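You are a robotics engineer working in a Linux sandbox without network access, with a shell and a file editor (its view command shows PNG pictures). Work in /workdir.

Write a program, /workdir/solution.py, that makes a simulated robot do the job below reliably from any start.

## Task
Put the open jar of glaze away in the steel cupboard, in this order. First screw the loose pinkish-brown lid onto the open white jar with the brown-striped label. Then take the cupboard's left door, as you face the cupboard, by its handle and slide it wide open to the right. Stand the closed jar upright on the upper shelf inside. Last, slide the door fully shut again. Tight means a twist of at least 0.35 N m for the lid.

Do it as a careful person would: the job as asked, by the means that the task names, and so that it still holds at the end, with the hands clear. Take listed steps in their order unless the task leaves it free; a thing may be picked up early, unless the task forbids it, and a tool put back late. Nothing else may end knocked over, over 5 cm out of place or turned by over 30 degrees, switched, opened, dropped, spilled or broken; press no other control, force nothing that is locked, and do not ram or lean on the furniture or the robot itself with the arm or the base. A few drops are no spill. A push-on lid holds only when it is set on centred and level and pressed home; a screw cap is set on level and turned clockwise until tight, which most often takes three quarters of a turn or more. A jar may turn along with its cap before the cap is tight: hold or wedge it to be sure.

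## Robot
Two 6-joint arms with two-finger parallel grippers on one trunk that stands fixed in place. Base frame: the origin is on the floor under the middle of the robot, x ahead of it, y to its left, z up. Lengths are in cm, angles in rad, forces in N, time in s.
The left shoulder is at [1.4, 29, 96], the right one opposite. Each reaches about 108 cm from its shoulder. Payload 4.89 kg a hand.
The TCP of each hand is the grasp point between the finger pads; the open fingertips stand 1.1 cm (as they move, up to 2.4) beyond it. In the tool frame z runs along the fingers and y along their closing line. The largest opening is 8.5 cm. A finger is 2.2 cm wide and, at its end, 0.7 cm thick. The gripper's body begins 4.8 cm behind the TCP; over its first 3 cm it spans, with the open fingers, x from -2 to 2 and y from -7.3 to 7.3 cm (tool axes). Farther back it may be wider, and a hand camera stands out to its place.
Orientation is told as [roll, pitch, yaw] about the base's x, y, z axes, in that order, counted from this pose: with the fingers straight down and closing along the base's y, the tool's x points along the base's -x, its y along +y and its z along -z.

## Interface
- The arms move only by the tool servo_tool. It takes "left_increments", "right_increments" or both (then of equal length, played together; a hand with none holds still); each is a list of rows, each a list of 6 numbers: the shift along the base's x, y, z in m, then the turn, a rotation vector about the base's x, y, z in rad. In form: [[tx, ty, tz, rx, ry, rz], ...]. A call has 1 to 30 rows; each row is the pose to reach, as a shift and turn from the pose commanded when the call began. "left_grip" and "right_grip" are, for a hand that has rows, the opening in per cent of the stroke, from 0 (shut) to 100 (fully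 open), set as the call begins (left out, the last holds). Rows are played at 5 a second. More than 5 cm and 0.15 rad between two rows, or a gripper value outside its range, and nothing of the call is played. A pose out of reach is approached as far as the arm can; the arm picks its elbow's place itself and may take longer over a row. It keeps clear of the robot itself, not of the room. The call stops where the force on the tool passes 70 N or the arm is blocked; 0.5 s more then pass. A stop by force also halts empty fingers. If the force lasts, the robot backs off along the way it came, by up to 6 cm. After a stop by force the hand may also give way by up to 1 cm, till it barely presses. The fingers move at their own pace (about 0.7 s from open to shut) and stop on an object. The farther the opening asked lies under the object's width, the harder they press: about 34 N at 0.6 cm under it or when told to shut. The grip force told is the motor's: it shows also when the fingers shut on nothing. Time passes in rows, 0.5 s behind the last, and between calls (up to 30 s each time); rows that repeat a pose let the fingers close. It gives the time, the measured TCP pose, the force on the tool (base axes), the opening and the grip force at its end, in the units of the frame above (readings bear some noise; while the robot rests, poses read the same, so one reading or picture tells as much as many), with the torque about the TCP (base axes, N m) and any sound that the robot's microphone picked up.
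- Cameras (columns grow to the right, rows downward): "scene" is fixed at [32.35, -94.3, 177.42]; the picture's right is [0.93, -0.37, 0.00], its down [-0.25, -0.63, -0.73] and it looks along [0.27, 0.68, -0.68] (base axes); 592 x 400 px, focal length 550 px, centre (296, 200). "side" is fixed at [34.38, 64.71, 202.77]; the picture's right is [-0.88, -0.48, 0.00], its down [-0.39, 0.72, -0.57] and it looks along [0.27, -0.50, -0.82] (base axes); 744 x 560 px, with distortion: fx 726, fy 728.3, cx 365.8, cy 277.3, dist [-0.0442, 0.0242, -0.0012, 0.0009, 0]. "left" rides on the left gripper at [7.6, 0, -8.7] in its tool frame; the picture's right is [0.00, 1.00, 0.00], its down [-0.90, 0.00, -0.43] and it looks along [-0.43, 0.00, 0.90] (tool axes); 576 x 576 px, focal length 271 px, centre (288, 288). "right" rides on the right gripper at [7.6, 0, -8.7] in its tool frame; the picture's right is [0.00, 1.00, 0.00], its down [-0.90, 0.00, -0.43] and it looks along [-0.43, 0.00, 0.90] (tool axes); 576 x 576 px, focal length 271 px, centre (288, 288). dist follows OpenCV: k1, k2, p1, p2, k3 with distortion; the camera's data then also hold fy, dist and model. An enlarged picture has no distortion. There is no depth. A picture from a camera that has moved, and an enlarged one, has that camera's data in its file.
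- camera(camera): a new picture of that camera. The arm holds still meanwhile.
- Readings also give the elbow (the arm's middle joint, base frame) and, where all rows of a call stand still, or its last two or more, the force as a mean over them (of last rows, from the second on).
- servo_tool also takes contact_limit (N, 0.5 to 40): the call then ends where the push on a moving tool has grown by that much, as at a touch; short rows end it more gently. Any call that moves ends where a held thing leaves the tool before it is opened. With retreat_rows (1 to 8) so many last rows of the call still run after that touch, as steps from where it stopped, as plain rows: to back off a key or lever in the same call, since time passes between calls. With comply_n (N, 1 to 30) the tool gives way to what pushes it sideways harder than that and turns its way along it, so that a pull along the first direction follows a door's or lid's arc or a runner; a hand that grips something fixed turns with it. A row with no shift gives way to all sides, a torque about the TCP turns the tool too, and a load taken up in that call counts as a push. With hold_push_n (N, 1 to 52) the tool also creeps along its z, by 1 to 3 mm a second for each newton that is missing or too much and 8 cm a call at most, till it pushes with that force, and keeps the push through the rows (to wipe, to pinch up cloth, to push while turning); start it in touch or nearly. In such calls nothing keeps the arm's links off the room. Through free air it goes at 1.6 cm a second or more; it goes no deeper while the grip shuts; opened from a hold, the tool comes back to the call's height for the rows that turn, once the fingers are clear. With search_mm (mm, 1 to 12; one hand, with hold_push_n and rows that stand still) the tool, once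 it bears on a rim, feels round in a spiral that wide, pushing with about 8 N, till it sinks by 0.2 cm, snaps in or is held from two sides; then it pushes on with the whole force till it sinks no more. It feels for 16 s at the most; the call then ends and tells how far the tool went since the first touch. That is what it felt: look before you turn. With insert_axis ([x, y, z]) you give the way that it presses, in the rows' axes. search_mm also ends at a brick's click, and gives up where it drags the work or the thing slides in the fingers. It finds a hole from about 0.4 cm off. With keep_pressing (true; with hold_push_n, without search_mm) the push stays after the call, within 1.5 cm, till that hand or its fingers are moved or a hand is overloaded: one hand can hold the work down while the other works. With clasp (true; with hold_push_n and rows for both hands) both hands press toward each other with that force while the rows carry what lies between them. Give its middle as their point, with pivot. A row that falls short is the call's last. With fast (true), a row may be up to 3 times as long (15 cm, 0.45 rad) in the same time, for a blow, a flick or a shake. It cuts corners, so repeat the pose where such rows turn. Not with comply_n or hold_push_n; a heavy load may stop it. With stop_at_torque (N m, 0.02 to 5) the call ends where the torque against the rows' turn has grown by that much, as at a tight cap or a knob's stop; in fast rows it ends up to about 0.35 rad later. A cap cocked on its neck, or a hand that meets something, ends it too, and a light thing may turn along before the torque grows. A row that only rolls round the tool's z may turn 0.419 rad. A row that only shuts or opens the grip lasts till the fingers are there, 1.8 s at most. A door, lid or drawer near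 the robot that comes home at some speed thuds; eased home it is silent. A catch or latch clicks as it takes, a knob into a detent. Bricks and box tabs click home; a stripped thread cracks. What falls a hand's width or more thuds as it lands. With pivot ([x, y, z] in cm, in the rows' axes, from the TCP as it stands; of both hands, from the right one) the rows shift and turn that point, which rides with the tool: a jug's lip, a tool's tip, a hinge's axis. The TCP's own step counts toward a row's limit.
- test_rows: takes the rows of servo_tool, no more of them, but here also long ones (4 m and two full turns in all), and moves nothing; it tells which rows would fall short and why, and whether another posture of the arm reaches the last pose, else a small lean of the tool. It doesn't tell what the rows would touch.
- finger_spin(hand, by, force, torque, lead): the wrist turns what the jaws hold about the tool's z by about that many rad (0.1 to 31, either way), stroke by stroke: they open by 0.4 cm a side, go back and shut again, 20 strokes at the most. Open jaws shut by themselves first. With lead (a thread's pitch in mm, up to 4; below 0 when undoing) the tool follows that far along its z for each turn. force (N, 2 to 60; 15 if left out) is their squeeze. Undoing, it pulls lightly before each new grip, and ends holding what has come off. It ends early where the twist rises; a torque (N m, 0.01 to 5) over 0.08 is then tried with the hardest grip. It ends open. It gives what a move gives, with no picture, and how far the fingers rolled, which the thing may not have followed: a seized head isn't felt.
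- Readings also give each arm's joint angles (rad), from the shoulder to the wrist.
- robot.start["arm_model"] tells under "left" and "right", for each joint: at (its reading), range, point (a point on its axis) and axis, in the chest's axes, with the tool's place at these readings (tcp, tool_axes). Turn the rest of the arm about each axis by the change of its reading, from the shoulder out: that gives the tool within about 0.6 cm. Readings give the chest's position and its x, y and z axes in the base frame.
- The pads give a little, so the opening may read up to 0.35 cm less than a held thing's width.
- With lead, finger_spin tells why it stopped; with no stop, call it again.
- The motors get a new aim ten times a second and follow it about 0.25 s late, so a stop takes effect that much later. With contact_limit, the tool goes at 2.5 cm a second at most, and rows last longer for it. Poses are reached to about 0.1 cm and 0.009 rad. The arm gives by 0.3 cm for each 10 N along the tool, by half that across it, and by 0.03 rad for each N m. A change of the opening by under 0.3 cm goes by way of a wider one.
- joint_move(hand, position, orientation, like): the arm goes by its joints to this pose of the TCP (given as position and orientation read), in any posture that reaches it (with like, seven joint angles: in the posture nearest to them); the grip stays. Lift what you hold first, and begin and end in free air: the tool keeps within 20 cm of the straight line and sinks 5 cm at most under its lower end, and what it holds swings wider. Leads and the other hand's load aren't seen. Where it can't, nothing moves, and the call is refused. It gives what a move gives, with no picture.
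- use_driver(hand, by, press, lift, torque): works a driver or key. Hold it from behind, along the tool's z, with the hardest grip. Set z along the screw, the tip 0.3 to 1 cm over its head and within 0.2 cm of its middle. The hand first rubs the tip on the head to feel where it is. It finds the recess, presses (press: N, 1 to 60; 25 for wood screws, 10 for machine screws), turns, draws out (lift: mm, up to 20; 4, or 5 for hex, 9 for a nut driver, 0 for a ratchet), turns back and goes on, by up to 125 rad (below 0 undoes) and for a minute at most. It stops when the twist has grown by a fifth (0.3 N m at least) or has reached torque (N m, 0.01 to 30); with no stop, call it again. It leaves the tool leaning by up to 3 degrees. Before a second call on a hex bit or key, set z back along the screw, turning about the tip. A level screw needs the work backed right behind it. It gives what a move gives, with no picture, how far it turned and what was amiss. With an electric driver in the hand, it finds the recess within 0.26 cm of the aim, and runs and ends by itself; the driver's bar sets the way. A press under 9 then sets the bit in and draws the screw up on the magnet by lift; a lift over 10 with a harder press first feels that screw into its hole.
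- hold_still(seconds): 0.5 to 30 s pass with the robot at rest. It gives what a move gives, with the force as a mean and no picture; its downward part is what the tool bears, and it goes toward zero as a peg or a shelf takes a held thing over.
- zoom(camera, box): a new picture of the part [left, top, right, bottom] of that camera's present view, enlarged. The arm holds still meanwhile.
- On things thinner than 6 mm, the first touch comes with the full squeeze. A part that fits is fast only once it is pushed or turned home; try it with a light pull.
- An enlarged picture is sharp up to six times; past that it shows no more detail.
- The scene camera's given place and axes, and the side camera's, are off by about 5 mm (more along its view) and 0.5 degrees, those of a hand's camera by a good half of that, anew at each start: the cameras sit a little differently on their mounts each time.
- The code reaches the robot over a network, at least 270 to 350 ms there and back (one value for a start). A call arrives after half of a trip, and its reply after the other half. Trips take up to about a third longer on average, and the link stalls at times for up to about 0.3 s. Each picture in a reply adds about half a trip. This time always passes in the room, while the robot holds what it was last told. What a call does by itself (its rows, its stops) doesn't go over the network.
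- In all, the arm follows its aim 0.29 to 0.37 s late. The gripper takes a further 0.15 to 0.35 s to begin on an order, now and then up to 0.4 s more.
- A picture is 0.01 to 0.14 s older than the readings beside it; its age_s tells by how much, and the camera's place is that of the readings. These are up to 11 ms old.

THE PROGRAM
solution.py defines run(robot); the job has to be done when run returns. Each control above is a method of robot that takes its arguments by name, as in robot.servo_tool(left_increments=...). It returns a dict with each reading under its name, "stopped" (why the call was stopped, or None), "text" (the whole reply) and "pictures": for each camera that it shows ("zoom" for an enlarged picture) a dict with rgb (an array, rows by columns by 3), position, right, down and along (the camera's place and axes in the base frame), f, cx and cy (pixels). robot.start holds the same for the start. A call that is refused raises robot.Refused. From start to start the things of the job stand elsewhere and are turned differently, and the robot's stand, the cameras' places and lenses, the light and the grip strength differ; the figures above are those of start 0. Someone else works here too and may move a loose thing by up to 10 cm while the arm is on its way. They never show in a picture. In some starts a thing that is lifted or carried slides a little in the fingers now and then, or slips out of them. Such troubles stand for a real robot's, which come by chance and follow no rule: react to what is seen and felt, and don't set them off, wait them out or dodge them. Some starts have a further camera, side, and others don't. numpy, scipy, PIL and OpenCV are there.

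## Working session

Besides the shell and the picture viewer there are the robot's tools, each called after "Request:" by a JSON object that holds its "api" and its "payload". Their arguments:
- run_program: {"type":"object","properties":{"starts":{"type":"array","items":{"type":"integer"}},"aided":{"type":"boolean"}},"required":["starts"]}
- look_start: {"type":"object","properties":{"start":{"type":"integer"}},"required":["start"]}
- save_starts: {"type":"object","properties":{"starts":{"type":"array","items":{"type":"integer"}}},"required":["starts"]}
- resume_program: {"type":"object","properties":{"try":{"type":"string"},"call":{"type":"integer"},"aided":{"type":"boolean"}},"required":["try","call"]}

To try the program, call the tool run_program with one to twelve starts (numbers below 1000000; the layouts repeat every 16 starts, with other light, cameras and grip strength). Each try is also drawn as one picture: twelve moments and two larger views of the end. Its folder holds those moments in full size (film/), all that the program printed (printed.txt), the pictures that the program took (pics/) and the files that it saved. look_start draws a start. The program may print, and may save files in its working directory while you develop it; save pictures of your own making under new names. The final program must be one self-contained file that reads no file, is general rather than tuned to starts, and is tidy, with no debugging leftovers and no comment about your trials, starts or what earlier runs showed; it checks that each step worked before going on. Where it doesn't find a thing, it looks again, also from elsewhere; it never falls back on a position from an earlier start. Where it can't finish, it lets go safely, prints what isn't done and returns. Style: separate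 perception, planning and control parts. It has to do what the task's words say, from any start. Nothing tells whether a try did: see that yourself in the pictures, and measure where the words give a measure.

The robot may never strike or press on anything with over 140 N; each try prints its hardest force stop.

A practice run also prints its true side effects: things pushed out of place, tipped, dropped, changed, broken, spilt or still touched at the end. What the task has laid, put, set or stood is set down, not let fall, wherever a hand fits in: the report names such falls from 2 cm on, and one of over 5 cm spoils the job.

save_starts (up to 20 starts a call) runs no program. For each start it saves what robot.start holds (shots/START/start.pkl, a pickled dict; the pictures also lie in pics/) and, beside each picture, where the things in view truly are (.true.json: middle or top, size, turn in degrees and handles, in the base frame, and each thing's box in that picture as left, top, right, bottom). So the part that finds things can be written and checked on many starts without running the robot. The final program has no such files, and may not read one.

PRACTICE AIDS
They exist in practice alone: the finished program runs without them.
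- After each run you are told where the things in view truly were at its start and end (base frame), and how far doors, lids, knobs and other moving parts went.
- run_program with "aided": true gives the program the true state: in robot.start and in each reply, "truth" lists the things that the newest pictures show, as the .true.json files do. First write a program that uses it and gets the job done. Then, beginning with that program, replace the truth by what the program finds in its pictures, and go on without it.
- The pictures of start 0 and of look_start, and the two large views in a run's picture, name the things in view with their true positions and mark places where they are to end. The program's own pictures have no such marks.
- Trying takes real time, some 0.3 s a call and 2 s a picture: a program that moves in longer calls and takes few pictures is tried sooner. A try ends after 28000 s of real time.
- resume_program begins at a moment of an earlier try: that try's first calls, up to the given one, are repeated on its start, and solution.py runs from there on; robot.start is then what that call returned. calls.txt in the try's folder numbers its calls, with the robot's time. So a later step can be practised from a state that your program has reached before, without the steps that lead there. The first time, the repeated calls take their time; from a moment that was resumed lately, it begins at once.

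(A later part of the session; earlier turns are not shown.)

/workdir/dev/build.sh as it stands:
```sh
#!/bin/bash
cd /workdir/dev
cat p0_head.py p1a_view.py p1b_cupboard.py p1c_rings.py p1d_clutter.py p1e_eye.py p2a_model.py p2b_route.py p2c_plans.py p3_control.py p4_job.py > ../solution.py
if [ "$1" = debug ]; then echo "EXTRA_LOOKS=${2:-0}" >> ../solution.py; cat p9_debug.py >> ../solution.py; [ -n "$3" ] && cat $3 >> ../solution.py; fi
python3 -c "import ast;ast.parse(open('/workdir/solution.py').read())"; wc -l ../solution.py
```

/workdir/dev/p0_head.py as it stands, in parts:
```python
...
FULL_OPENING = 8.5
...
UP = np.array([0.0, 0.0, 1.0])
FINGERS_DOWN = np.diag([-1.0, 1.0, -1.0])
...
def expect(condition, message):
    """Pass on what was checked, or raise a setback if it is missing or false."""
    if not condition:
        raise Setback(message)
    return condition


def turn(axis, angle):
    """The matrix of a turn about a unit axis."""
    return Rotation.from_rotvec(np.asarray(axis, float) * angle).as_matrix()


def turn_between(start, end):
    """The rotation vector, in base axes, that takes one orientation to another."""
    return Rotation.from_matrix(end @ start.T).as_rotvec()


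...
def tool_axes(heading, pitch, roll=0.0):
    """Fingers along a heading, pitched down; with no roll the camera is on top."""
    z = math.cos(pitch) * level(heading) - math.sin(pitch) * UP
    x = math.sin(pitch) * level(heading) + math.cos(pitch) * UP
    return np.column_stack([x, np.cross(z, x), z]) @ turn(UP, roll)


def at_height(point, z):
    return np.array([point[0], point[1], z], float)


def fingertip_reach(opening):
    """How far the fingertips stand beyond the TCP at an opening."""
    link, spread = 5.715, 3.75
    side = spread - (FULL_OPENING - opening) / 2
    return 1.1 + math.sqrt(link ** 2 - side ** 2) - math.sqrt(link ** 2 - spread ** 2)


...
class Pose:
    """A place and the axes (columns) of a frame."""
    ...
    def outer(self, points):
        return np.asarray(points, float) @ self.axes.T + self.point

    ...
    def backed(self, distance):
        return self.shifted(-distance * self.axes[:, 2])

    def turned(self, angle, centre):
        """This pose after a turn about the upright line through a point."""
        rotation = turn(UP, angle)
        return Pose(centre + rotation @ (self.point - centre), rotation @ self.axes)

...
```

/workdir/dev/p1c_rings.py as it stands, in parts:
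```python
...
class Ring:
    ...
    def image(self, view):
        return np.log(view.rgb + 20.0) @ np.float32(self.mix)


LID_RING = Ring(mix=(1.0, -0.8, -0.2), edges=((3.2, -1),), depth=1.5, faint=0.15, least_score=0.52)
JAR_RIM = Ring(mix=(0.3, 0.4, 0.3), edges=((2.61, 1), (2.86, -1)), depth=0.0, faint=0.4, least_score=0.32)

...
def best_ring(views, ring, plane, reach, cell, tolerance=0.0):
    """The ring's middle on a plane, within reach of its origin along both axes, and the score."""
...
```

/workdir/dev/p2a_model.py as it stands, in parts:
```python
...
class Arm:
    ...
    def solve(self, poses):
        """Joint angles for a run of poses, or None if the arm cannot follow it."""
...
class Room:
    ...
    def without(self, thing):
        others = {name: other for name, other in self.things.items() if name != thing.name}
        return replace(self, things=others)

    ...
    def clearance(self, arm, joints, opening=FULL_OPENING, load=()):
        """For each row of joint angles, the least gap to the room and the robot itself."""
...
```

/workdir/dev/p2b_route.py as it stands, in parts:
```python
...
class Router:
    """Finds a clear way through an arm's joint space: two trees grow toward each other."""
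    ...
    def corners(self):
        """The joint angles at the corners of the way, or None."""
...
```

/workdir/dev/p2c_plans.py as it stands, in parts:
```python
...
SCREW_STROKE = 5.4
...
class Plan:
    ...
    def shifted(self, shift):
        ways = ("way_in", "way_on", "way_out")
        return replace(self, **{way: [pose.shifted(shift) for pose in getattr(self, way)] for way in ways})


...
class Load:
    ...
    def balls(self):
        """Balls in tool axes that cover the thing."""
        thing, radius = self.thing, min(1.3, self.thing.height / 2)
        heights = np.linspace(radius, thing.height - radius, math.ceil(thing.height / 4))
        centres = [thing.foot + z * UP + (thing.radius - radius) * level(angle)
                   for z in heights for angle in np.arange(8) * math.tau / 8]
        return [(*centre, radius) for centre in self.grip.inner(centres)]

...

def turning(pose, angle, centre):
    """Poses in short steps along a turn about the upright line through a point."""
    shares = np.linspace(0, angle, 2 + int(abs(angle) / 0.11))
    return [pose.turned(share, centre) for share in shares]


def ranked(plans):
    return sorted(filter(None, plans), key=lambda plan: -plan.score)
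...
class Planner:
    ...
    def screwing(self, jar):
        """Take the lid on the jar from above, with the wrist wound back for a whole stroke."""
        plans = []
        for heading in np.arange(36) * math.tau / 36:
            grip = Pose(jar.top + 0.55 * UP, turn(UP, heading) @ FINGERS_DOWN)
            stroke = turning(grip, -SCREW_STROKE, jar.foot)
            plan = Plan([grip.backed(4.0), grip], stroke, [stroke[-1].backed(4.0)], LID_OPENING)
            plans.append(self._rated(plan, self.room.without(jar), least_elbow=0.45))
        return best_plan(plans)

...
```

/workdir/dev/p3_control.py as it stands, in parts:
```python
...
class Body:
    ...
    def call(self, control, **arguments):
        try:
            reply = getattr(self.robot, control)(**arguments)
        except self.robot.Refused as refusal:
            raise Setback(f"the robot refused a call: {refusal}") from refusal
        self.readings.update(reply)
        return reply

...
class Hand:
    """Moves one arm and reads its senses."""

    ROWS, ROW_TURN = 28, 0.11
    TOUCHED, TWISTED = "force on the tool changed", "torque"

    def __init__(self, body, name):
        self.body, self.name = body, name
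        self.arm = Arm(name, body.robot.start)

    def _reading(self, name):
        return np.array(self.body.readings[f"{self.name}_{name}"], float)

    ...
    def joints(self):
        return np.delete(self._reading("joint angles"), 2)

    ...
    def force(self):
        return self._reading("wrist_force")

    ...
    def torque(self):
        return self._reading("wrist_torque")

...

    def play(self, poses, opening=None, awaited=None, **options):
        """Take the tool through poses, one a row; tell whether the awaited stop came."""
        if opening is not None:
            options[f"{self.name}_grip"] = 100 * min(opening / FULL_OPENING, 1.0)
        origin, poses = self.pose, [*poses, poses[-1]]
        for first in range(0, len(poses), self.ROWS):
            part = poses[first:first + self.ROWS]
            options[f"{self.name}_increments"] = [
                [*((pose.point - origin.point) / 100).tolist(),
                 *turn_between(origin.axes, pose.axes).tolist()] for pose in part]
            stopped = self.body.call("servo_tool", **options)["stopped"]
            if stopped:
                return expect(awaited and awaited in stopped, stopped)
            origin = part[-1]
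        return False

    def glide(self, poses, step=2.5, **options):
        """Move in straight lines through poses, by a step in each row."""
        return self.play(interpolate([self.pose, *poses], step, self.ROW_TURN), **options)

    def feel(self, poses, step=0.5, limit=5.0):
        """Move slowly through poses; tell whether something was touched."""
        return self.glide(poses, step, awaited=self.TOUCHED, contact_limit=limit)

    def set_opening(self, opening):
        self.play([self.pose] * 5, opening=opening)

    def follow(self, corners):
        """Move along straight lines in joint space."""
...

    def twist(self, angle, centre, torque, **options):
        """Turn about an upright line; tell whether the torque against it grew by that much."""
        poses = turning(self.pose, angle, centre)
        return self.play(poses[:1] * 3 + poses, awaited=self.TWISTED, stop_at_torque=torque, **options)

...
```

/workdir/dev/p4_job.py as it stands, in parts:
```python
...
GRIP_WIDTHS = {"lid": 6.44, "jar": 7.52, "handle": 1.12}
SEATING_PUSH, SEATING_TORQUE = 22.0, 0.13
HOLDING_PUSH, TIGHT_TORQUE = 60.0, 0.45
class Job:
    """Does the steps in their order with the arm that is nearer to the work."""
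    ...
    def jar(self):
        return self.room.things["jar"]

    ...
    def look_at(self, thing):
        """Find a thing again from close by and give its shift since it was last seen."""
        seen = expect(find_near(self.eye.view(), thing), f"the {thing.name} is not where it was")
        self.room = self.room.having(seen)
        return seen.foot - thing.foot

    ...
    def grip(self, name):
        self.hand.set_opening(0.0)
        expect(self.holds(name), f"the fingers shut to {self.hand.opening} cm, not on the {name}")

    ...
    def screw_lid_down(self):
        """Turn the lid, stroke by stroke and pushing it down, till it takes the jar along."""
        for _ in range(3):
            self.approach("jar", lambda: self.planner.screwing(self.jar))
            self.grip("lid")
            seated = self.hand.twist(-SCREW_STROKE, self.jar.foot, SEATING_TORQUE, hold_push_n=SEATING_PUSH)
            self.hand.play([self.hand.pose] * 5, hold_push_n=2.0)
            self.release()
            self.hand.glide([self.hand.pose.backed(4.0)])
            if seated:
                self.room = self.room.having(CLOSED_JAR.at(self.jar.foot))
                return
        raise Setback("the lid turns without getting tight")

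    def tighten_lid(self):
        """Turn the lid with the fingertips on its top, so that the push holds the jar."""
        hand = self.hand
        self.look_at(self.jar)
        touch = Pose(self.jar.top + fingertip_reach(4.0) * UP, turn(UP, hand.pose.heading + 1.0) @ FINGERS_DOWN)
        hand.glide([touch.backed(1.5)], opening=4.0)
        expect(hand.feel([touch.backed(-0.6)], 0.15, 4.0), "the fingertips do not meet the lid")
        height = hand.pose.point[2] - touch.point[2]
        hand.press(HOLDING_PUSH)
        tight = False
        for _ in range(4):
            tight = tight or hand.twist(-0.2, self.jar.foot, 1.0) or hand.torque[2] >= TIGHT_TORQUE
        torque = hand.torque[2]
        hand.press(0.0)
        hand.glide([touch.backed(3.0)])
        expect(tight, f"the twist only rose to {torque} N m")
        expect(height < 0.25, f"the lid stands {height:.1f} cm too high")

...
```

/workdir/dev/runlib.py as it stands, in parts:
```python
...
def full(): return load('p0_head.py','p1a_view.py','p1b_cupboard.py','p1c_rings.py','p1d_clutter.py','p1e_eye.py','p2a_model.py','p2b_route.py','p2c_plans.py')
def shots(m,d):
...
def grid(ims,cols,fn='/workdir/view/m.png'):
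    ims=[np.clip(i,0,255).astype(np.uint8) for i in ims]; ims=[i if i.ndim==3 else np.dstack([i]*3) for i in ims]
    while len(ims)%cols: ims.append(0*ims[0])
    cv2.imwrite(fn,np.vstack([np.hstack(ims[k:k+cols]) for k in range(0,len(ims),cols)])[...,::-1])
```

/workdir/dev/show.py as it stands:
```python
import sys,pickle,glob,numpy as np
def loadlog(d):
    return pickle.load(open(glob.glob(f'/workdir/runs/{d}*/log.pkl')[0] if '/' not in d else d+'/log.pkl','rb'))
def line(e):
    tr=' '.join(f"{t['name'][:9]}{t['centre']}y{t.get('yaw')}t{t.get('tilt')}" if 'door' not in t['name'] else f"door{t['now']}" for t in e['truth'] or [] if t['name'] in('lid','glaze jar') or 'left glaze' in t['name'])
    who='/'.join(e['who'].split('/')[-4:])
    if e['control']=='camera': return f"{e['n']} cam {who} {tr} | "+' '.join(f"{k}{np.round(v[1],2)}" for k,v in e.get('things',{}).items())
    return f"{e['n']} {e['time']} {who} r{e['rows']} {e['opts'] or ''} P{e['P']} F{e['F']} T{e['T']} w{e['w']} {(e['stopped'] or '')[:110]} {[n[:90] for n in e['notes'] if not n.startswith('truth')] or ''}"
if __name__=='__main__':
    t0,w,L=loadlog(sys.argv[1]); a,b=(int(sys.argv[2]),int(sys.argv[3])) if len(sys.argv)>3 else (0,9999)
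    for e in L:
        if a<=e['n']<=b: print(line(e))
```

```bash
cd /workdir/dev; python3 show.py 013_start5 25 109 | grep -v survey | cut -c1-300 | sed 's/lid\[103.0, -18.6, 100.9\]y-90.0t0//; s/door0.0//'; python3 - <<'E'
from runlib import *
m=full(); ims=[]
for v in shots(m,'013_start5'):
    if v.lid and ('look_at' in v.who):
        top=m.at_height(v.lid['centre'],v.lid['foot_top_z'][1]); p,sc=m.best_ring([v],m.LID_RING,m.Pose(top,np.eye(3)),(1,1),0.05); p2,sc2=m.best_ring([v],m.LID_RING,m.Pose(top,np.eye(3)),(13,13),0.1); print(v.n,top,round(sc,2),((p-top)@v.tool.axes).round(2),round(sc2,2),(p2-top).round(1))
        if v.n>28:
            im=v.rgb[130:530,88:488]; ims+= [im,128+m.LID_RING.image(v)[130:530,88:488]*500]
grid(ims[:12],4)
E
```

```text
33 72.6 close_jar/set_lid_on/travel/follow r24  P[71.33, -20.72, 107.26] F[0.0, 0.8, -0.4] T[-0.02, -0.02, 0.01] w6.43  
34 cam close_jar/set_lid_on/look_at glaze jar[74.0, -16.0, 95.6]y-13.0t0  lid[71.3, -20.7, 105.8]y-179.0t0  | jar[ 73.99 -16.16  90.  ]
35 74.6 recover/back_off r2  P[71.32, -20.72, 107.26] F[0.2, -0.3, 0.0] T[-0.04, 0.01, -0.01] w6.43  
44 97.8 close_jar/set_lid_on/travel/follow r24  P[71.33, -20.68, 107.13] F[-0.4, 0.5, 0.1] T[0.01, 0.01, 0.01] w6.43  
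45 cam close_jar/set_lid_on/look_at glaze jar[74.0, -16.0, 95.6]y-13.0t0  lid[71.3, -20.7, 105.6]y-179.0t1  | jar[ 73.99 -16.08  90.  ]
46 99.7 recover/back_off r2  P[71.33, -20.67, 107.13] F[-0.5, 0.9, 0.2] T[0.01, 0.02, -0.01] w6.43  
55 123.1 close_jar/set_lid_on/travel/follow r24  P[71.32, -20.86, 107.3] F[-0.4, 0.0, -0.6] T[-0.02, 0.01, -0.01] w6.43  
56 cam close_jar/set_lid_on/look_at glaze jar[74.0, -16.0, 95.6]y-13.0t0  lid[71.3, -20.8, 105.8]y-179.0t0  | jar[ 74.02 -16.26  90.  ]
57 125.6 close_jar/set_lid_on r5  P[74.0, -15.99, 105.07] F[-0.6, -0.6, 0.5] T[0.01, -0.03, -0.01] w6.43  
58 127.5 close_jar/set_lid_on/set_down/feel r5 {'contact_limit': 3.0} P[73.94, -16.08, 103.24] F[0.0, 0.0, -0.5] T[-0.02, -0.04, 0.0] w6.43  
59 129.5 close_jar/set_lid_on/set_down/feel r12 {'contact_limit': 3.0} P[73.95, -16.02, 102.7] F[-1.2, -0.2, 1.0] T[0.01, 0.0, -0.04] w6.43 stopped in row 6 (right hand): the force on the tool changed by as much as was asked; the commanded pose now l 
60 132.1 close_jar/set_lid_on/release/set_opening r6 {'right_grip': 92.35294117647058} P[73.96, -16.02, 102.71] F[-0.3, -0.2, 0.8] T[0.03, -0.02, 0.01] w7.82  
61 133.6 close_jar/set_lid_on r3  P[73.29, -17.09, 107.57] F[0.7, 0.5, 0.2] T[-0.01, 0.01, 0.0] w7.82  
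62 141.0 screw_lid_down/approach/travel/follow r28  P[72.74, -19.44, 107.46] F[0.3, 0.9, 0.3] T[0.02, -0.02, 0.01] w7.82  
63 146.6 screw_lid_down/approach/travel/follow r23  P[74.13, -15.92, 106.48] F[-0.6, 0.0, 1.0] T[0.01, -0.01, -0.04] w7.82  
64 cam close_jar/screw_lid_down/approach/look_at glaze jar[73.9, -16.0, 95.6]y-13.0t0  lid[73.9, -16.0, 101.2]y-179.0t0  | jar[ 74.03 -15.92  90.  ]
65 150.1 close_jar/screw_lid_down/approach/feel r10 {'contact_limit': 5.0} P[73.99, -16.05, 102.48] F[-0.1, 0.3, -0.1] T[0.01, -0.02, -0.01] w7.82  
66 152.6 close_jar/screw_lid_down/grip/set_opening r6 {'right_grip': 0.0} P[73.99, -16.05, 102.51] F[0.5, 0.8, -0.1] T[-0.02, 0.02, -0.01] w6.4  
67 159.9 close_jar/screw_lid_down/twist r28 {'stop_at_torque': 0.13, 'hold_push_n': 22.0} P[74.04, -15.91, 102.38] F[-4.3, 4.1, 21.3] T[0.08, 0.12, 0.06] w6.4  
68 165.9 close_jar/screw_lid_down/twist r27 {'stop_at_torque': 0.13, 'hold_push_n': 22.0} P[74.03, -16.24, 102.28] F[0.9, 0.5, 3.3] T[0.04, 0.05, -0.03] w6.4 stopped in row 22 (right hand): the torque grew by the amount asked; the commanded pose is now the measured on 
69 168.0 close_jar/screw_lid_down r6 {'hold_push_n': 2.0} P[74.04, -16.24, 102.27] F[-0.6, -0.1, 2.5] T[0.03, 0.0, -0.04] w6.4  
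70 170.9 close_jar/screw_lid_down/release/set_opening r6 {'right_grip': 92.35294117647058} P[74.05, -16.25, 102.15] F[-0.7, -0.5, 0.7] T[0.0, 0.01, 0.01] w7.93  
71 172.5 close_jar/screw_lid_down r3  P[74.04, -16.23, 106.26] F[0.1, -0.7, 0.4] T[0.0, 0.03, -0.05] w7.93  
72 cam close_jar/tighten_lid/look_at glaze jar[74.0, -16.3, 95.6]y-44.0t0  lid[74.0, -16.3, 100.9]y-98.0t0  | jar[ 74.06 -16.06  90.  ]
73 175.6 close_jar/tighten_lid r21 {'right_grip': 47.05882352941176} P[74.07, -16.42, 105.93] F[-0.1, -0.3, -0.2] T[0.0, 0.02, 0.03] w4.02  
74 176.7 close_jar/tighten_lid/feel r19 {'contact_limit': 4.0} P[74.1, -16.55, 105.91] F[0.2, 0.1, -0.6] T[-0.04, -0.02, 0.01] w4.02  
75 179.5 recover/release/set_opening r6 {'right_grip': 92.35294117647058} P[74.12, -16.55, 105.87] F[0.3, -0.7, 0.6] T[-0.02, 0.03, 0.03] w7.97  
76 180.8 recover/back_off r2  P[74.12, -16.55, 105.87] F[-0.5, 1.0, 0.6] T[-0.02, -0.03, -0.05] w7.97  
87 211.4 screw_lid_down/approach/travel/follow r28  P[74.16, -16.08, 106.71] F[1.0, 0.6, 0.5] T[0.01, 0.04, -0.01] w8.52  
88 213.0 screw_lid_down/approach/travel/follow r3  P[74.04, -16.25, 106.12] F[0.3, 1.0, 0.2] T[-0.01, 0.0, -0.04] w8.52  
89 215.5 screw_lid_down/approach/travel/set_opening r6 {'right_grip': 92.35294117647058} P[74.03, -16.25, 106.13] F[-0.6, 0.2, 0.9] T[-0.01, 0.02, -0.02] w7.91  
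90 cam close_jar/screw_lid_down/approach/look_at glaze jar[74.0, -16.3, 95.6]y-44.0t0  lid[74.0, -16.3, 100.9]y-98.0t0  | jar[ 74.02 -16.34  90.  ]
91 219.1 close_jar/screw_lid_down/approach/feel r10 {'contact_limit': 5.0} P[73.97, -16.37, 102.18] F[0.5, 0.1, -0.4] T[-0.03, 0.01, -0.03] w7.91  
92 221.6 close_jar/screw_lid_down/grip/set_opening r6 {'right_grip': 0.0} P[73.97, -16.34, 102.21] F[0.3, 0.0, -0.5] T[-0.01, 0.01, -0.01] w6.4  
93 223.5 close_jar/screw_lid_down/twist r28 {'stop_at_torque': 0.13, 'hold_push_n': 22.0} P[74.07, -16.42, 102.2] F[1.5, 0.2, 0.4] T[-0.02, -0.02, -0.01] w6.4 stopped in row 6 (right hand): the torque grew by the amount asked; the commanded pose is now the measured one 
94 225.7 close_jar/screw_lid_down r6 {'hold_push_n': 2.0} P[74.06, -16.4, 102.21] F[2.0, -1.4, 2.7] T[0.0, -0.01, -0.01] w6.4  
95 228.4 close_jar/screw_lid_down/release/set_opening r6 {'right_grip': 92.35294117647058} P[74.06, -16.4, 102.12] F[0.5, 0.0, -0.3] T[0.01, 0.02, 0.0] w7.82  
96 230.0 close_jar/screw_lid_down r3  P[73.97, -16.4, 106.15] F[0.2, 0.1, 0.7] T[0.05, -0.02, 0.02] w7.82  
97 cam close_jar/tighten_lid/look_at glaze jar[74.1, -16.4, 95.6]y-43.0t0  lid[74.1, -16.4, 100.9]y-98.0t0  | jar[ 73.99 -16.38  90.  ]
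98 235.7 close_jar/tighten_lid r21 {'right_grip': 47.05882352941176} P[74.11, -16.41, 105.47] F[-0.7, 1.9, 0.1] T[0.02, 0.02, 0.01] w4.05  
99 239.3 close_jar/tighten_lid/feel r16 {'contact_limit': 4.0} P[74.16, -16.38, 103.89] F[-0.2, -0.4, 2.1] T[0.0, 0.02, -0.02] w4.05 stopped in row 14 (right hand): the force on the tool changed by as much as was asked; the commanded pose now  
100 241.9 close_jar/tighten_lid/press r8  P[74.13, -16.36, 103.82] F[-2.5, -1.9, 30.8] T[-0.05, 0.16, -0.03] w4.15  
101 243.8 close_jar/tighten_lid/press r5  P[74.1, -16.32, 103.78] F[-3.7, -1.1, 43.0] T[-0.2, 0.19, -0.02] w4.32  
102 246.0 close_jar/tighten_lid/press r3  P[74.07, -16.27, 103.78] F[-5.2, -0.9, 51.9] T[-0.22, 0.3, -0.03] w4.32  
103 247.4 close_jar/tighten_lid/press r2  P[74.05, -16.27, 103.77] F[-4.2, 1.0, 55.2] T[-0.22, 0.27, -0.05] w4.4  
104 248.8 close_jar/tighten_lid/press r2  P[74.08, -16.27, 103.77] F[-6.1, 0.0, 58.1] T[-0.2, 0.37, -0.05] w4.4  
105 251.1 close_jar/tighten_lid/twist r7 {'stop_at_torque': 1.0} P[74.16, -16.35, 103.73] F[-3.7, 0.5, 58.5] T[-0.11, 0.33, 0.49] w4.4  
106 254.3 close_jar/tighten_lid/press r8  P[74.2, -16.4, 103.82] F[-0.1, -0.3, 28.5] T[-0.08, 0.13, 0.2] w4.16  
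107 256.8 close_jar/tighten_lid/press r5  P[74.2, -16.37, 103.93] F[0.2, -0.6, 0.1] T[0.0, 0.01, -0.01] w4.01 stopped in row 5 (right hand): the held thing left the tool; the commanded pose is now the measured one 
108 259.5 give_up/recover/release/set_opening r6 {'right_grip': 92.35294117647058} P[74.22, -16.37, 103.95] F[0.7, -0.5, -0.7] T[0.01, 0.01, -0.03] w7.9  
109 261.2 give_up/recover/back_off r4  P[74.23, -16.4, 107.94] F[0.5, 0.1, 0.4] T[0.04, 0.0, -0.01] w7.9  
12 [ 87.  -27.   91.5] 0.95 [ 0.01 -0.02  0.  ] 0.92 [-0.  0.  0.]
14 [ 87.  -27.   91.5] 0.86 [0.05 0.   0.01] 0.84 [0. 0. 0.]
23 [ 71.3 -20.8 106.5] 0.59 [ 0.11 -0.03  0.03] 0.63 [0.  0.1 0. ]
34 [ 71.3 -20.7 106.5] 0.69 [0.05 0.06 0.01] 0.7 [0.1 0.  0. ]
45 [ 71.3 -20.7 106.4] 0.66 [0.08 0.04 0.02] 0.66 [0.1 0.  0. ]
56 [ 71.3 -20.8 106.6] 0.63 [0.06 0.07 0.01] 0.65 [0.1 0.  0. ]
64 [ 73.9 -16.  101.9] 0.93 [0.15 0.01 0.  ] 0.93 [ 0.1 -0.1  0. ]
72 [ 74.  -16.3 101.7] 0.89 [ 0.12  0.01 -0.  ] 0.88 [0.1 0.1 0. ]
90 [ 74.  -16.3 101.7] 0.98 [0.04 0.08 0.  ] 0.96 [ 0.  -0.1  0. ]
97 [ 74.1 -16.4 101.7] 0.94 [0.03 0.01 0.  ] 0.94 [ 0. -0.  0.]
```

View /workdir/view/m.png

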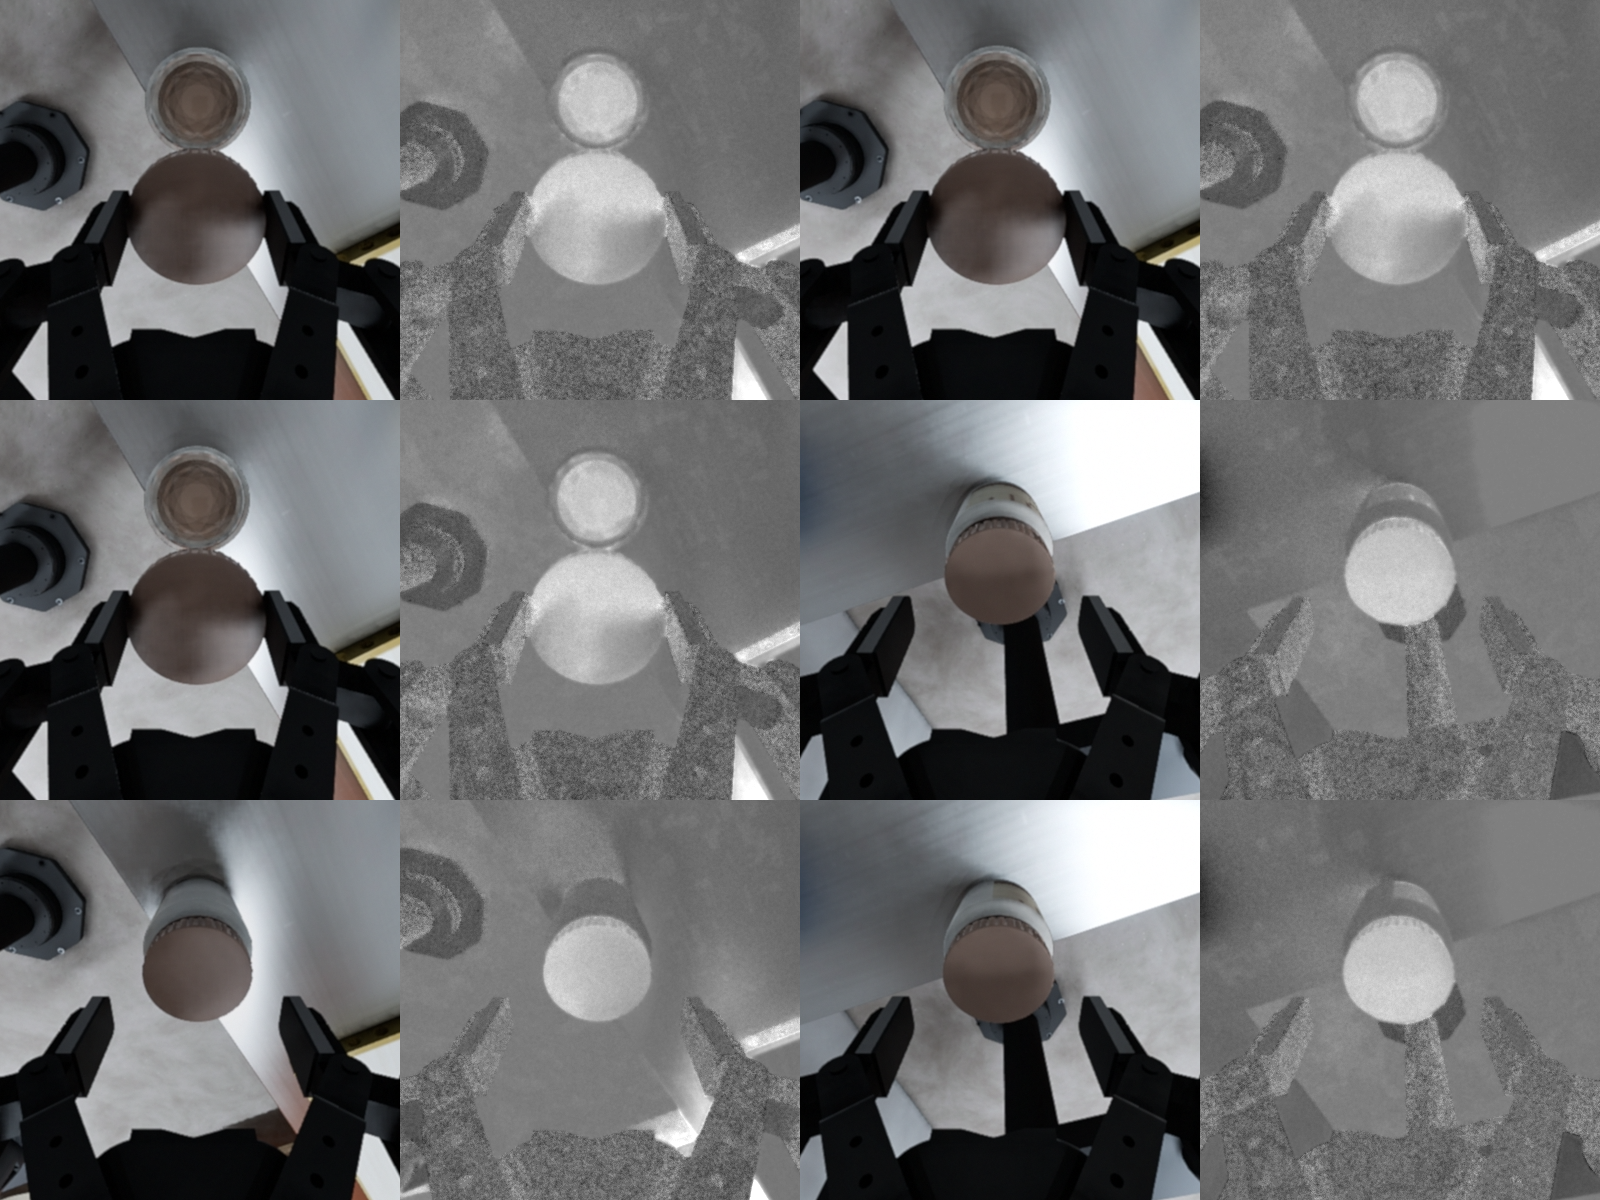

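```bash
cd /workdir/dev; python3 - <<'E'
s=open('p3_control.py').read()
s=s.replace('''TOUCHED, TWISTED = "force on the tool changed", "torque"''','''TOUCHED, TWISTED, PARTED = "force on the tool changed", "torque grew", "left the tool"''')
a=s.index("    def play("); b=s.index("    def glide(")
s=s[:a]+'''    def servo(self, rows, opening=None, awaited=None, **options):
        """Play rows; tell whether the awaited stop came. Any other stop is a setback."""
        options[f"{self.name}_increments"] = np.array(rows).tolist()
        if opening is not None:
            options[f"{self.name}_grip"] = 100 * min(opening / FULL_OPENING, 1.0)
        stopped = self.body.call("servo_tool", **options)["stopped"]
        return bool(stopped) and expect(awaited and awaited in stopped, stopped)

    def play(self, poses, **options):
        """Take the tool through poses, one a row."""
        origin, poses = self.pose, [*poses, poses[-1]]
        for first in range(0, len(poses), self.ROWS):
            part = poses[first:first + self.ROWS]
            rows = [[*(pose.point - origin.point) / 100, *turn_between(origin.axes, pose.axes)]
                    for pose in part]
            if self.servo(rows, **options):
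                return True
            origin = part[-1]
        return False

'''+s[b:]
a=s.index("    def twist(")
s=s[:a]+'''    def twist(self, angles, torque, **options):
        """Roll clockwise, to an angle in each row; tell whether the torque grew by that much."""
        rows = np.outer(angles, [0, 0, 0, *self.pose.axes[:, 2]])
        return self.servo(rows, awaited=self.TWISTED, stop_at_torque=torque, **options)

    def press(self, force):
        """Go down, in touch with something, till the push on it is about that force."""
        for _ in range(6):
            missing = force - self.force[2]
            if abs(missing) > 2.0:
                self.glide([self.pose.shifted(-0.04 * missing * UP)], 0.3)
'''
open('p3_control.py','w').write(s)
s=open('p2c_plans.py').read()
s=s.replace("turn(UP, heading) @ FINGERS_DOWN","tool_axes(heading, math.pi / 2)")
s=s.replace('''def turning(pose, angle, centre):
    """Poses in short steps along a turn about the upright line through a point."""
    shares = np.linspace(0, angle, 2 + int(abs(angle) / 0.11))
    return [pose.turned(share, centre) for share in shares]


''','').replace("stroke = turning(grip, -SCREW_STROKE, jar.foot)","stroke = [grip.turned(-angle, jar.foot) for angle in np.linspace(0, SCREW_STROKE, 5)]")
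open('p2c_plans.py','w').write(s)
s=open('p4_job.py').read()
s=s.replace("SEATING_PUSH, SEATING_TORQUE = 22.0, 0.13","SEATING_PUSH, SEATING_TORQUE = 24.0, 0.14")
s=s.replace('''            seated = self.hand.twist(-SCREW_STROKE, self.jar.foot, SEATING_TORQUE, hold_push_n=SEATING_PUSH)
''','''            angles = np.linspace(-0.4, SCREW_STROKE, 30).clip(0.0)
            seated = self.hand.twist(angles, SEATING_TORQUE, hold_push_n=SEATING_PUSH)
''')
s=s.replace('''        touch = Pose(self.jar.top + fingertip_reach(4.0) * UP, turn(UP, hand.pose.heading + 1.0) @ FINGERS_DOWN)
''','''        unwound = hand.arm.poses(np.append(hand.joints[:-1], hand.joints[-1].clip(-1.9, 1.9)))[0]
        touch = Pose(self.jar.top + fingertip_reach(4.0) * UP, tool_axes(unwound.heading, math.pi / 2))
''')
s=s.replace("hand.twist(-0.2, self.jar.foot, 1.0)","hand.twist([0.06, 0.12, 0.18, 0.24, 0.24], 1.0)")
s=s.replace('''        hand.press(0.0)
        hand.glide([touch.backed(3.0)])
''','''        hand.glide([touch.backed(4.5)], 0.6, awaited=hand.PARTED)
        hand.glide([touch.backed(4.5)])
''')
open('p4_job.py','w').write(s)
s=open('p1c_rings.py').read()
s=s.replace("least_score=0.32","least_score=0.25")
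open('p1c_rings.py','w').write(s)
E
cat > x_tight.py <<'E'
def _measure(self,again):
    h=self.hand; o=[x for x in self.hands if x is not h][0]
    def tr(tag):
        t=self.body.call('camera',camera=h.name)['truth']; j=[x for x in t if x['name']=='glaze jar'][0]; l=[x for x in t if x['name']=='lid' and abs(x['centre'][0]-j['centre'][0])<2][0]
        return f"{tag} rel {(l['yaw']-j['yaw'])%360} jar {j['yaw']}"
    self.look_at(self.jar); print(tr('after press'))
    J=self.jar.foot; room=replace(self.room,parked=h.arm.balls(h.joints,8.5))
    for hd in (-0.5,-0.7,-0.3,-0.9):
        G=Pose(J+5*UP,tool_axes(hd,0.35,math.pi)).backed(0.3); q=o.arm.solve([G.backed(14),G.backed(7),G])
        if q is not None: break
    print(hd,room.without(self.jar).clearance(o.arm,q))
    top=Pose(self.jar.top+0.9*UP,tool_axes(hd,math.pi/2)); q2=h.arm.solve([top.backed(5)])
    if q2 is None or abs(q2[0,5])>2.2: top=Pose(top.point,tool_axes(hd+0.9,math.pi/2)); q2=h.arm.solve([top.backed(5)])
    h.follow([h.joints,q2[0]]); h.set_opening(7.85)
    room=replace(self.room,parked=h.arm.balls(h.joints,8.5))
    o.follow(Router(room,o.arm,o.joints,q[0],8.5).corners()); print('touch',o.feel([G])); o.set_opening(0); print(o.opening)
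    self.look_at(self.jar); top=Pose(self.jar.top+0.9*UP,top.axes)
    print('touch',h.feel([top.backed(3),top])); h.set_opening(0); print(h.opening,h.pose.point,h.force,h.torque,tr('held'))
    y0=h.pose.heading
    for k in range(14):
        h.servo([[0,0,0,0,0,-0.0125]]*1+[[0,0,0,0,0,-0.0125]]*3)
        print(round(math.degrees(math.remainder(y0-h.pose.heading,math.tau)),1),h.torque[2],o.torque[2],h.force[2],tr(''))
    raise SystemExit
Job.open_door=_measure
E
./build.sh debug 0 x_tight.py
```

```text
1424 ../solution.py
```

Request:
{"api": "run_program", "payload": {"starts": [5], "aided": true}}

```text
start 5: the program ran to its end; ended at 168 s after 86 calls; force stops 0; side effects: glaze jar is still touched; glaze jar/cap is still touched; picture: runs/014_start5/film.png
truly, at the start (base frame, cm): glaze jar middle [74.0, -16.0, 95.6], turned -13.0 degrees; left glaze cupboard sliding door middle [74.2, -3.4, 52.8], slid to 0.0 (shut 0.0, open 44.0)
truly, at the end (base frame, cm): glaze jar middle [73.7, -16.3, 95.7], turned -25.0 degrees; left glaze cupboard sliding door middle [74.2, -3.4, 52.8], slid to 0.0 (shut 0.0, open 44.0); lid middle [73.7, -16.3, 100.9], turned -97.0 degrees; lid middle [103.0, -18.6, 100.9], turned -90.0 degrees; kiln wash jar middle [103.0, -18.6, 95.6], turned -90.0 degrees; rinsing bowl middle [86.0, 12.0, 93.6], turned 180.0 degrees; measuring jug middle [113.0, -0.6, 97.2], turned -120.0 degrees; kiln wash pot middle [117.0, -16.6, 94.3], turned 180.0 degrees
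truly, parts that move: left glaze cupboard sliding door slides from 0 (shut) to 440 (open) mm: 0 at the start, 0 to 0 on the way, 0 at the end
after press rel 291.0 jar -24.0
-0.5 [9.24073208 7.0433576  2.65258936]
touch False
7.53
touch False
6.48 [ 73.6  -16.17 102.68] [-0.4 -2.5  2.9] [-0.02  0.03  0.03] held rel 291.0 jar -23.0
0.4 0.08 -0.09 1.7  rel 292.0 jar -24.0
0.8 0.31 -0.24 1.8  rel 291.0 jar -24.0
1.1 0.45 -0.46 2.0  rel 291.0 jar -24.0
1.6 0.57 -0.53 3.6  rel 291.0 jar -25.0
2.6 0.64 -0.58 3.0  rel 291.0 jar -25.0
3.1 0.62 -0.55 3.6  rel 290.0 jar -25.0
4.1 0.56 -0.57 3.9  rel 290.0 jar -25.0
4.6 0.6 -0.61 2.5  rel 289.0 jar -25.0
5.4 0.64 -0.62 3.7  rel 289.0 jar -25.0
5.9 0.62 -0.57 2.6  rel 289.0 jar -25.0
7.0 0.58 -0.59 3.0  rel 288.0 jar -25.0
7.1 0.57 -0.53 2.9  rel 288.0 jar -25.0
7.1 0.56 -0.52 3.5  rel 288.0 jar -25.0
7.2 0.53 -0.46 2.6  rel 288.0 jar -25.0
```

```bash
cd /workdir/dev && ls && cat build.sh && wc -l p*.py && cat p0_head.py p1a_view.py
```

```text
base.py
build.sh
data.py
devlib.py
ex1.py
ex2.py
ex3.py
ex4.py
ex5.py
logs.py
mont.py
old
p0_head.py
p1a_view.py
p1b_cupboard.py
p1c_rings.py
p1d_clutter.py
p1e_eye.py
p2a_model.py
p2b_route.py
p2c_plans.py
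p3_control.py
p4_job.py
p9_debug.py
runlib.py
show.py
t1.py
t10.py
t11.py
t12.py
t13.py
t14.py
t15.py
t16.py
t17.py
t18.py
t19.py
t2.py
t20.py
t21.py
t22.py
t23.py
t24.py
t3.py
t4.py
t5.py
t6.py
t7.py
t8.py
t9.py
x_tight.py
#!/bin/bash
cd /workdir/dev
cat p0_head.py p1a_view.py p1b_cupboard.py p1c_rings.py p1d_clutter.py p1e_eye.py p2a_model.py p2b_route.py p2c_plans.py p3_control.py p4_job.py > ../solution.py
if [ "$1" = debug ]; then echo "EXTRA_LOOKS=${2:-0}" >> ../solution.py; cat p9_debug.py >> ../solution.py; [ -n "$3" ] && cat $3 >> ../solution.py; fi
python3 -c "import ast;ast.parse(open('/workdir/solution.py').read())"; wc -l ../solution.py
  127 p0_head.py
  100 p1a_view.py
   67 p1b_cupboard.py
   79 p1c_rings.py
   34 p1d_clutter.py
   47 p1e_eye.py
  212 p2a_model.py
   66 p2b_route.py
  200 p2c_plans.py
  113 p3_control.py
  323 p4_job.py
   31 p9_debug.py
 1399 total
"""Screw the lid onto the glaze jar and put the jar away in the steel cupboard.

The program has four parts: perception (pictures to places), planning (places to
clear arm paths), control (paths to robot calls) and the job, which strings the
steps together and checks each one. Lengths are in cm and angles in rad.
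"""

import itertools
import math
from dataclasses import dataclass, field, replace

import cv2
import numpy as np
from scipy import ndimage, optimize
from scipy.spatial.transform import Rotation

# ----------------------------------------------------------------------------
# Shapes of the things. The cupboard's axes start on the floor under the front
# left corner of its top: u runs into the cupboard, v to the left, z up.
# ----------------------------------------------------------------------------

TOP_Z = 90.0
TOP_DEPTH, TOP_WIDTH = 60.0, 120.0
APRON_Z = 86.0
LINTEL_Z, SILL_Z = 84.0, 19.0
FRONT_U = 3.0
POST_V = (-1.5, -5.0)
DOOR_WIDTH = 56.8
DOOR_TRAVEL = 44.0
HANDLE = np.array([-0.6, -9.0, 63.0])
HANDLE_RADIUS = 0.56
SHELF_U, SHELF_Z = 9.5, 55.0

FULL_OPENING = 8.5
FINGER_OUTLINE = (0.955, 4.18, 4.97, 0.98)
UP = np.array([0.0, 0.0, 1.0])
FINGERS_DOWN = np.diag([-1.0, 1.0, -1.0])


class Setback(Exception):
    """A step has not worked; the message says what was seen or felt."""


def expect(condition, message):
    """Pass on what was checked, or raise a setback if it is missing or false."""
    if not condition:
        raise Setback(message)
    return condition


def turn(axis, angle):
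    """The matrix of a turn about a unit axis."""
    return Rotation.from_rotvec(np.asarray(axis, float) * angle).as_matrix()


def turn_between(start, end):
    """The rotation vector, in base axes, that takes one orientation to another."""
    return Rotation.from_matrix(end @ start.T).as_rotvec()


def level(heading):
    """The level unit vector with this heading."""
    return np.array([math.cos(heading), math.sin(heading), 0.0])


def tool_axes(heading, pitch, roll=0.0):
    """Fingers along a heading, pitched down; with no roll the camera is on top."""
    z = math.cos(pitch) * level(heading) - math.sin(pitch) * UP
    x = math.sin(pitch) * level(heading) + math.cos(pitch) * UP
    return np.column_stack([x, np.cross(z, x), z]) @ turn(UP, roll)


def at_height(point, z):
    return np.array([point[0], point[1], z], float)


def fingertip_reach(opening):
    """How far the fingertips stand beyond the TCP at an opening."""
    link, spread = 5.715, 3.75
    side = spread - (FULL_OPENING - opening) / 2
    return 1.1 + math.sqrt(link ** 2 - side ** 2) - math.sqrt(link ** 2 - spread ** 2)


@dataclass(frozen=True)
class Pose:
    """A place and the axes (columns) of a frame."""

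    point: np.ndarray
    axes: np.ndarray

    def outer(self, points):
        return np.asarray(points, float) @ self.axes.T + self.point

    def inner(self, points):
        return (np.asarray(points, float) - self.point) @ self.axes

    def shifted(self, shift):
        return Pose(self.point + shift, self.axes)

    def backed(self, distance):
        return self.shifted(-distance * self.axes[:, 2])

    def turned(self, angle, centre):
        """This pose after a turn about the upright line through a point."""
        rotation = turn(UP, angle)
        return Pose(centre + rotation @ (self.point - centre), rotation @ self.axes)

    @property
    def heading(self):
        return math.atan2(self.axes[1, 0], self.axes[0, 0])


def floor_pose(x, y, heading):
    return Pose(np.array([x, y, 0.0]), turn(UP, heading))


def interpolate(poses, step=2.0, angle=0.1):
    """Straight lines through poses in short steps, without the first pose."""
    steps = []
    for start, end in zip(poses, poses[1:]):
        shift, swing = end.point - start.point, turn_between(start.axes, end.axes)
        count = max(1, math.ceil(np.linalg.norm(shift) / step),
                    math.ceil(np.linalg.norm(swing) / angle))
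        shares = np.arange(1, count + 1)[:, None] / count
        turns = Rotation.from_rotvec(shares * swing).as_matrix() @ start.axes
        steps += map(Pose, start.point + shares * shift, turns)
    return steps


# ----------------------------------------------------------------------------
# Perception: pictures become places
# ----------------------------------------------------------------------------

class View:
    """A picture with its camera."""

    def __init__(self, picture, place=None):
        self.rgb = np.asarray(picture["rgb"], np.float32)
        axes = np.column_stack([picture[name] for name in ("right", "down", "along")])
        self.frame = Pose(np.array(picture["position"] if place is None else place), axes)
        self.focal = np.array([picture["f"], picture.get("fy") or picture["f"]])
        self.centre = np.array([picture["cx"], picture["cy"]]) - 0.5
        self.lens = picture.get("dist")

    def project(self, points):
        """The pixels of points; those behind the camera land far outside the picture."""
        local = self.frame.inner(points)
        flat = np.where(local[..., 2:] > 1.0, local[..., :2] / np.maximum(local[..., 2:], 1.0), 9.0)
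        return self._distorted(np.clip(flat, -9.0, 9.0)) * self.focal + self.centre

    def on_plane(self, pixels, z):
        """The points at height z that show in these pixels."""
        flat = seen = (np.asarray(pixels, float) - self.centre) / self.focal
        for _ in range(4):
            flat = flat + seen - self._distorted(flat)
        rays = np.concatenate([flat, np.ones_like(flat[..., :1])], axis=-1) @ self.frame.axes.T
        return self.frame.point + rays * (z - self.frame.point[2]) / np.minimum(rays[..., 2:], -1e-3)

    def sample(self, points, image=None, outside=np.nan):
        """The values of the picture, or of an image made from it, at points."""
        return look_up(self.rgb if image is None else image, self.project(points), outside)

    def _distorted(self, flat):
        if self.lens is None:
            return flat
        k1, k2, p1, p2, k3 = self.lens
        x, y = flat[..., 0], flat[..., 1]
        square = np.minimum(x * x + y * y, 1.0)
        gain = 1 + square * (k1 + square * (k2 + square * k3))
        return np.stack([x * gain + 2 * p1 * x * y + p2 * (square + 2 * x * x),
                         y * gain + 2 * p2 * x * y + p1 * (square + 2 * y * y)], axis=-1)


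def look_up(image, pixels, outside):
    """An image's values at pixels, which come in rows and columns."""
    grid = pixels.astype(np.float32).reshape(-1, pixels.shape[-2], 2)
    values = cv2.remap(image, grid, None, cv2.INTER_LINEAR, borderValue=(outside,) * 4)
    return values.reshape(pixels.shape[:-1] + image.shape[2:])


def blurred(image, sigma):
    return cv2.GaussianBlur(image, (0, 0), sigma)


def slopes(image):
    """An image's change along its rows and down its columns."""
    return (cv2.Sobel(image, cv2.CV_32F, 1, 0, scale=0.125),
            cv2.Sobel(image, cv2.CV_32F, 0, 1, scale=0.125))


def edge_field(view, tolerance):
    """Two channels that tell how clear the edge in each pixel is and how it runs."""
    across, down = slopes(blurred(np.log(view.rgb.mean(axis=-1) + 30.0), 0.8))
    doubled = np.dstack([across ** 2 - down ** 2, 2 * across * down])
    return blurred(doubled / (across ** 2 + down ** 2 + 0.012 ** 2)[..., None], tolerance)


def climb(scores, start, steps):
    """Hill climbing on ever finer grids: the best of the rows that scores rates, and its score."""
    offsets = np.array(list(itertools.product(range(-2, 3), repeat=len(start))))
    for step in steps:
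        candidates = start + step * offsets
        rated = scores(candidates)
        start = candidates[rated.argmax()]
    return start, rated.max()


def camera_offset(view, tool):
    """How far a hand camera sits from its given place (tool axes), told by the open fingers."""
    side, pad, back, tip = FINGER_OUTLINE
    edges = [((side, pad + 0.1, tip), (side, back - 0.1, tip), (0, 0, 1)),
             ((0.9, pad, tip), (-0.4, pad, tip), (0, 0, 1)),
             ((-side, pad, tip - 0.6), (-side, pad, tip - 3.3), (0, -1, 0)),
             ((side, back, tip - 0.1), (side, back, tip - 0.6), (0, 1, 0))]
    lines = [(np.linspace(first, last, 12), 0.04 * np.array(outward)) for first, last, outward in edges]
    outside = np.concatenate([line + outward for line, outward in lines])
    inside = np.concatenate([line - outward for line, outward in lines])
    outside, inside = (np.concatenate([half, half * (1, -1, 1)]) for half in (outside, inside))
    offset, grey = np.zeros(3), view.rgb.mean(axis=-1)
    for sigma, steps in ((4.0, (0.3, 0.2, 0.1)), (1.0, (0.05, 0.03, 0.02, 0.01, 0.005))):
        def contrast(offsets, image=blurred(grey, sigma)):
            bright, dark = (view.sample(tool.outer(points - offsets[:, None]), image, 0.0)
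                            for points in (outside, inside))
            return (bright - dark).mean(axis=1)

        offset, _ = climb(contrast, offset, steps)
    return offset
```

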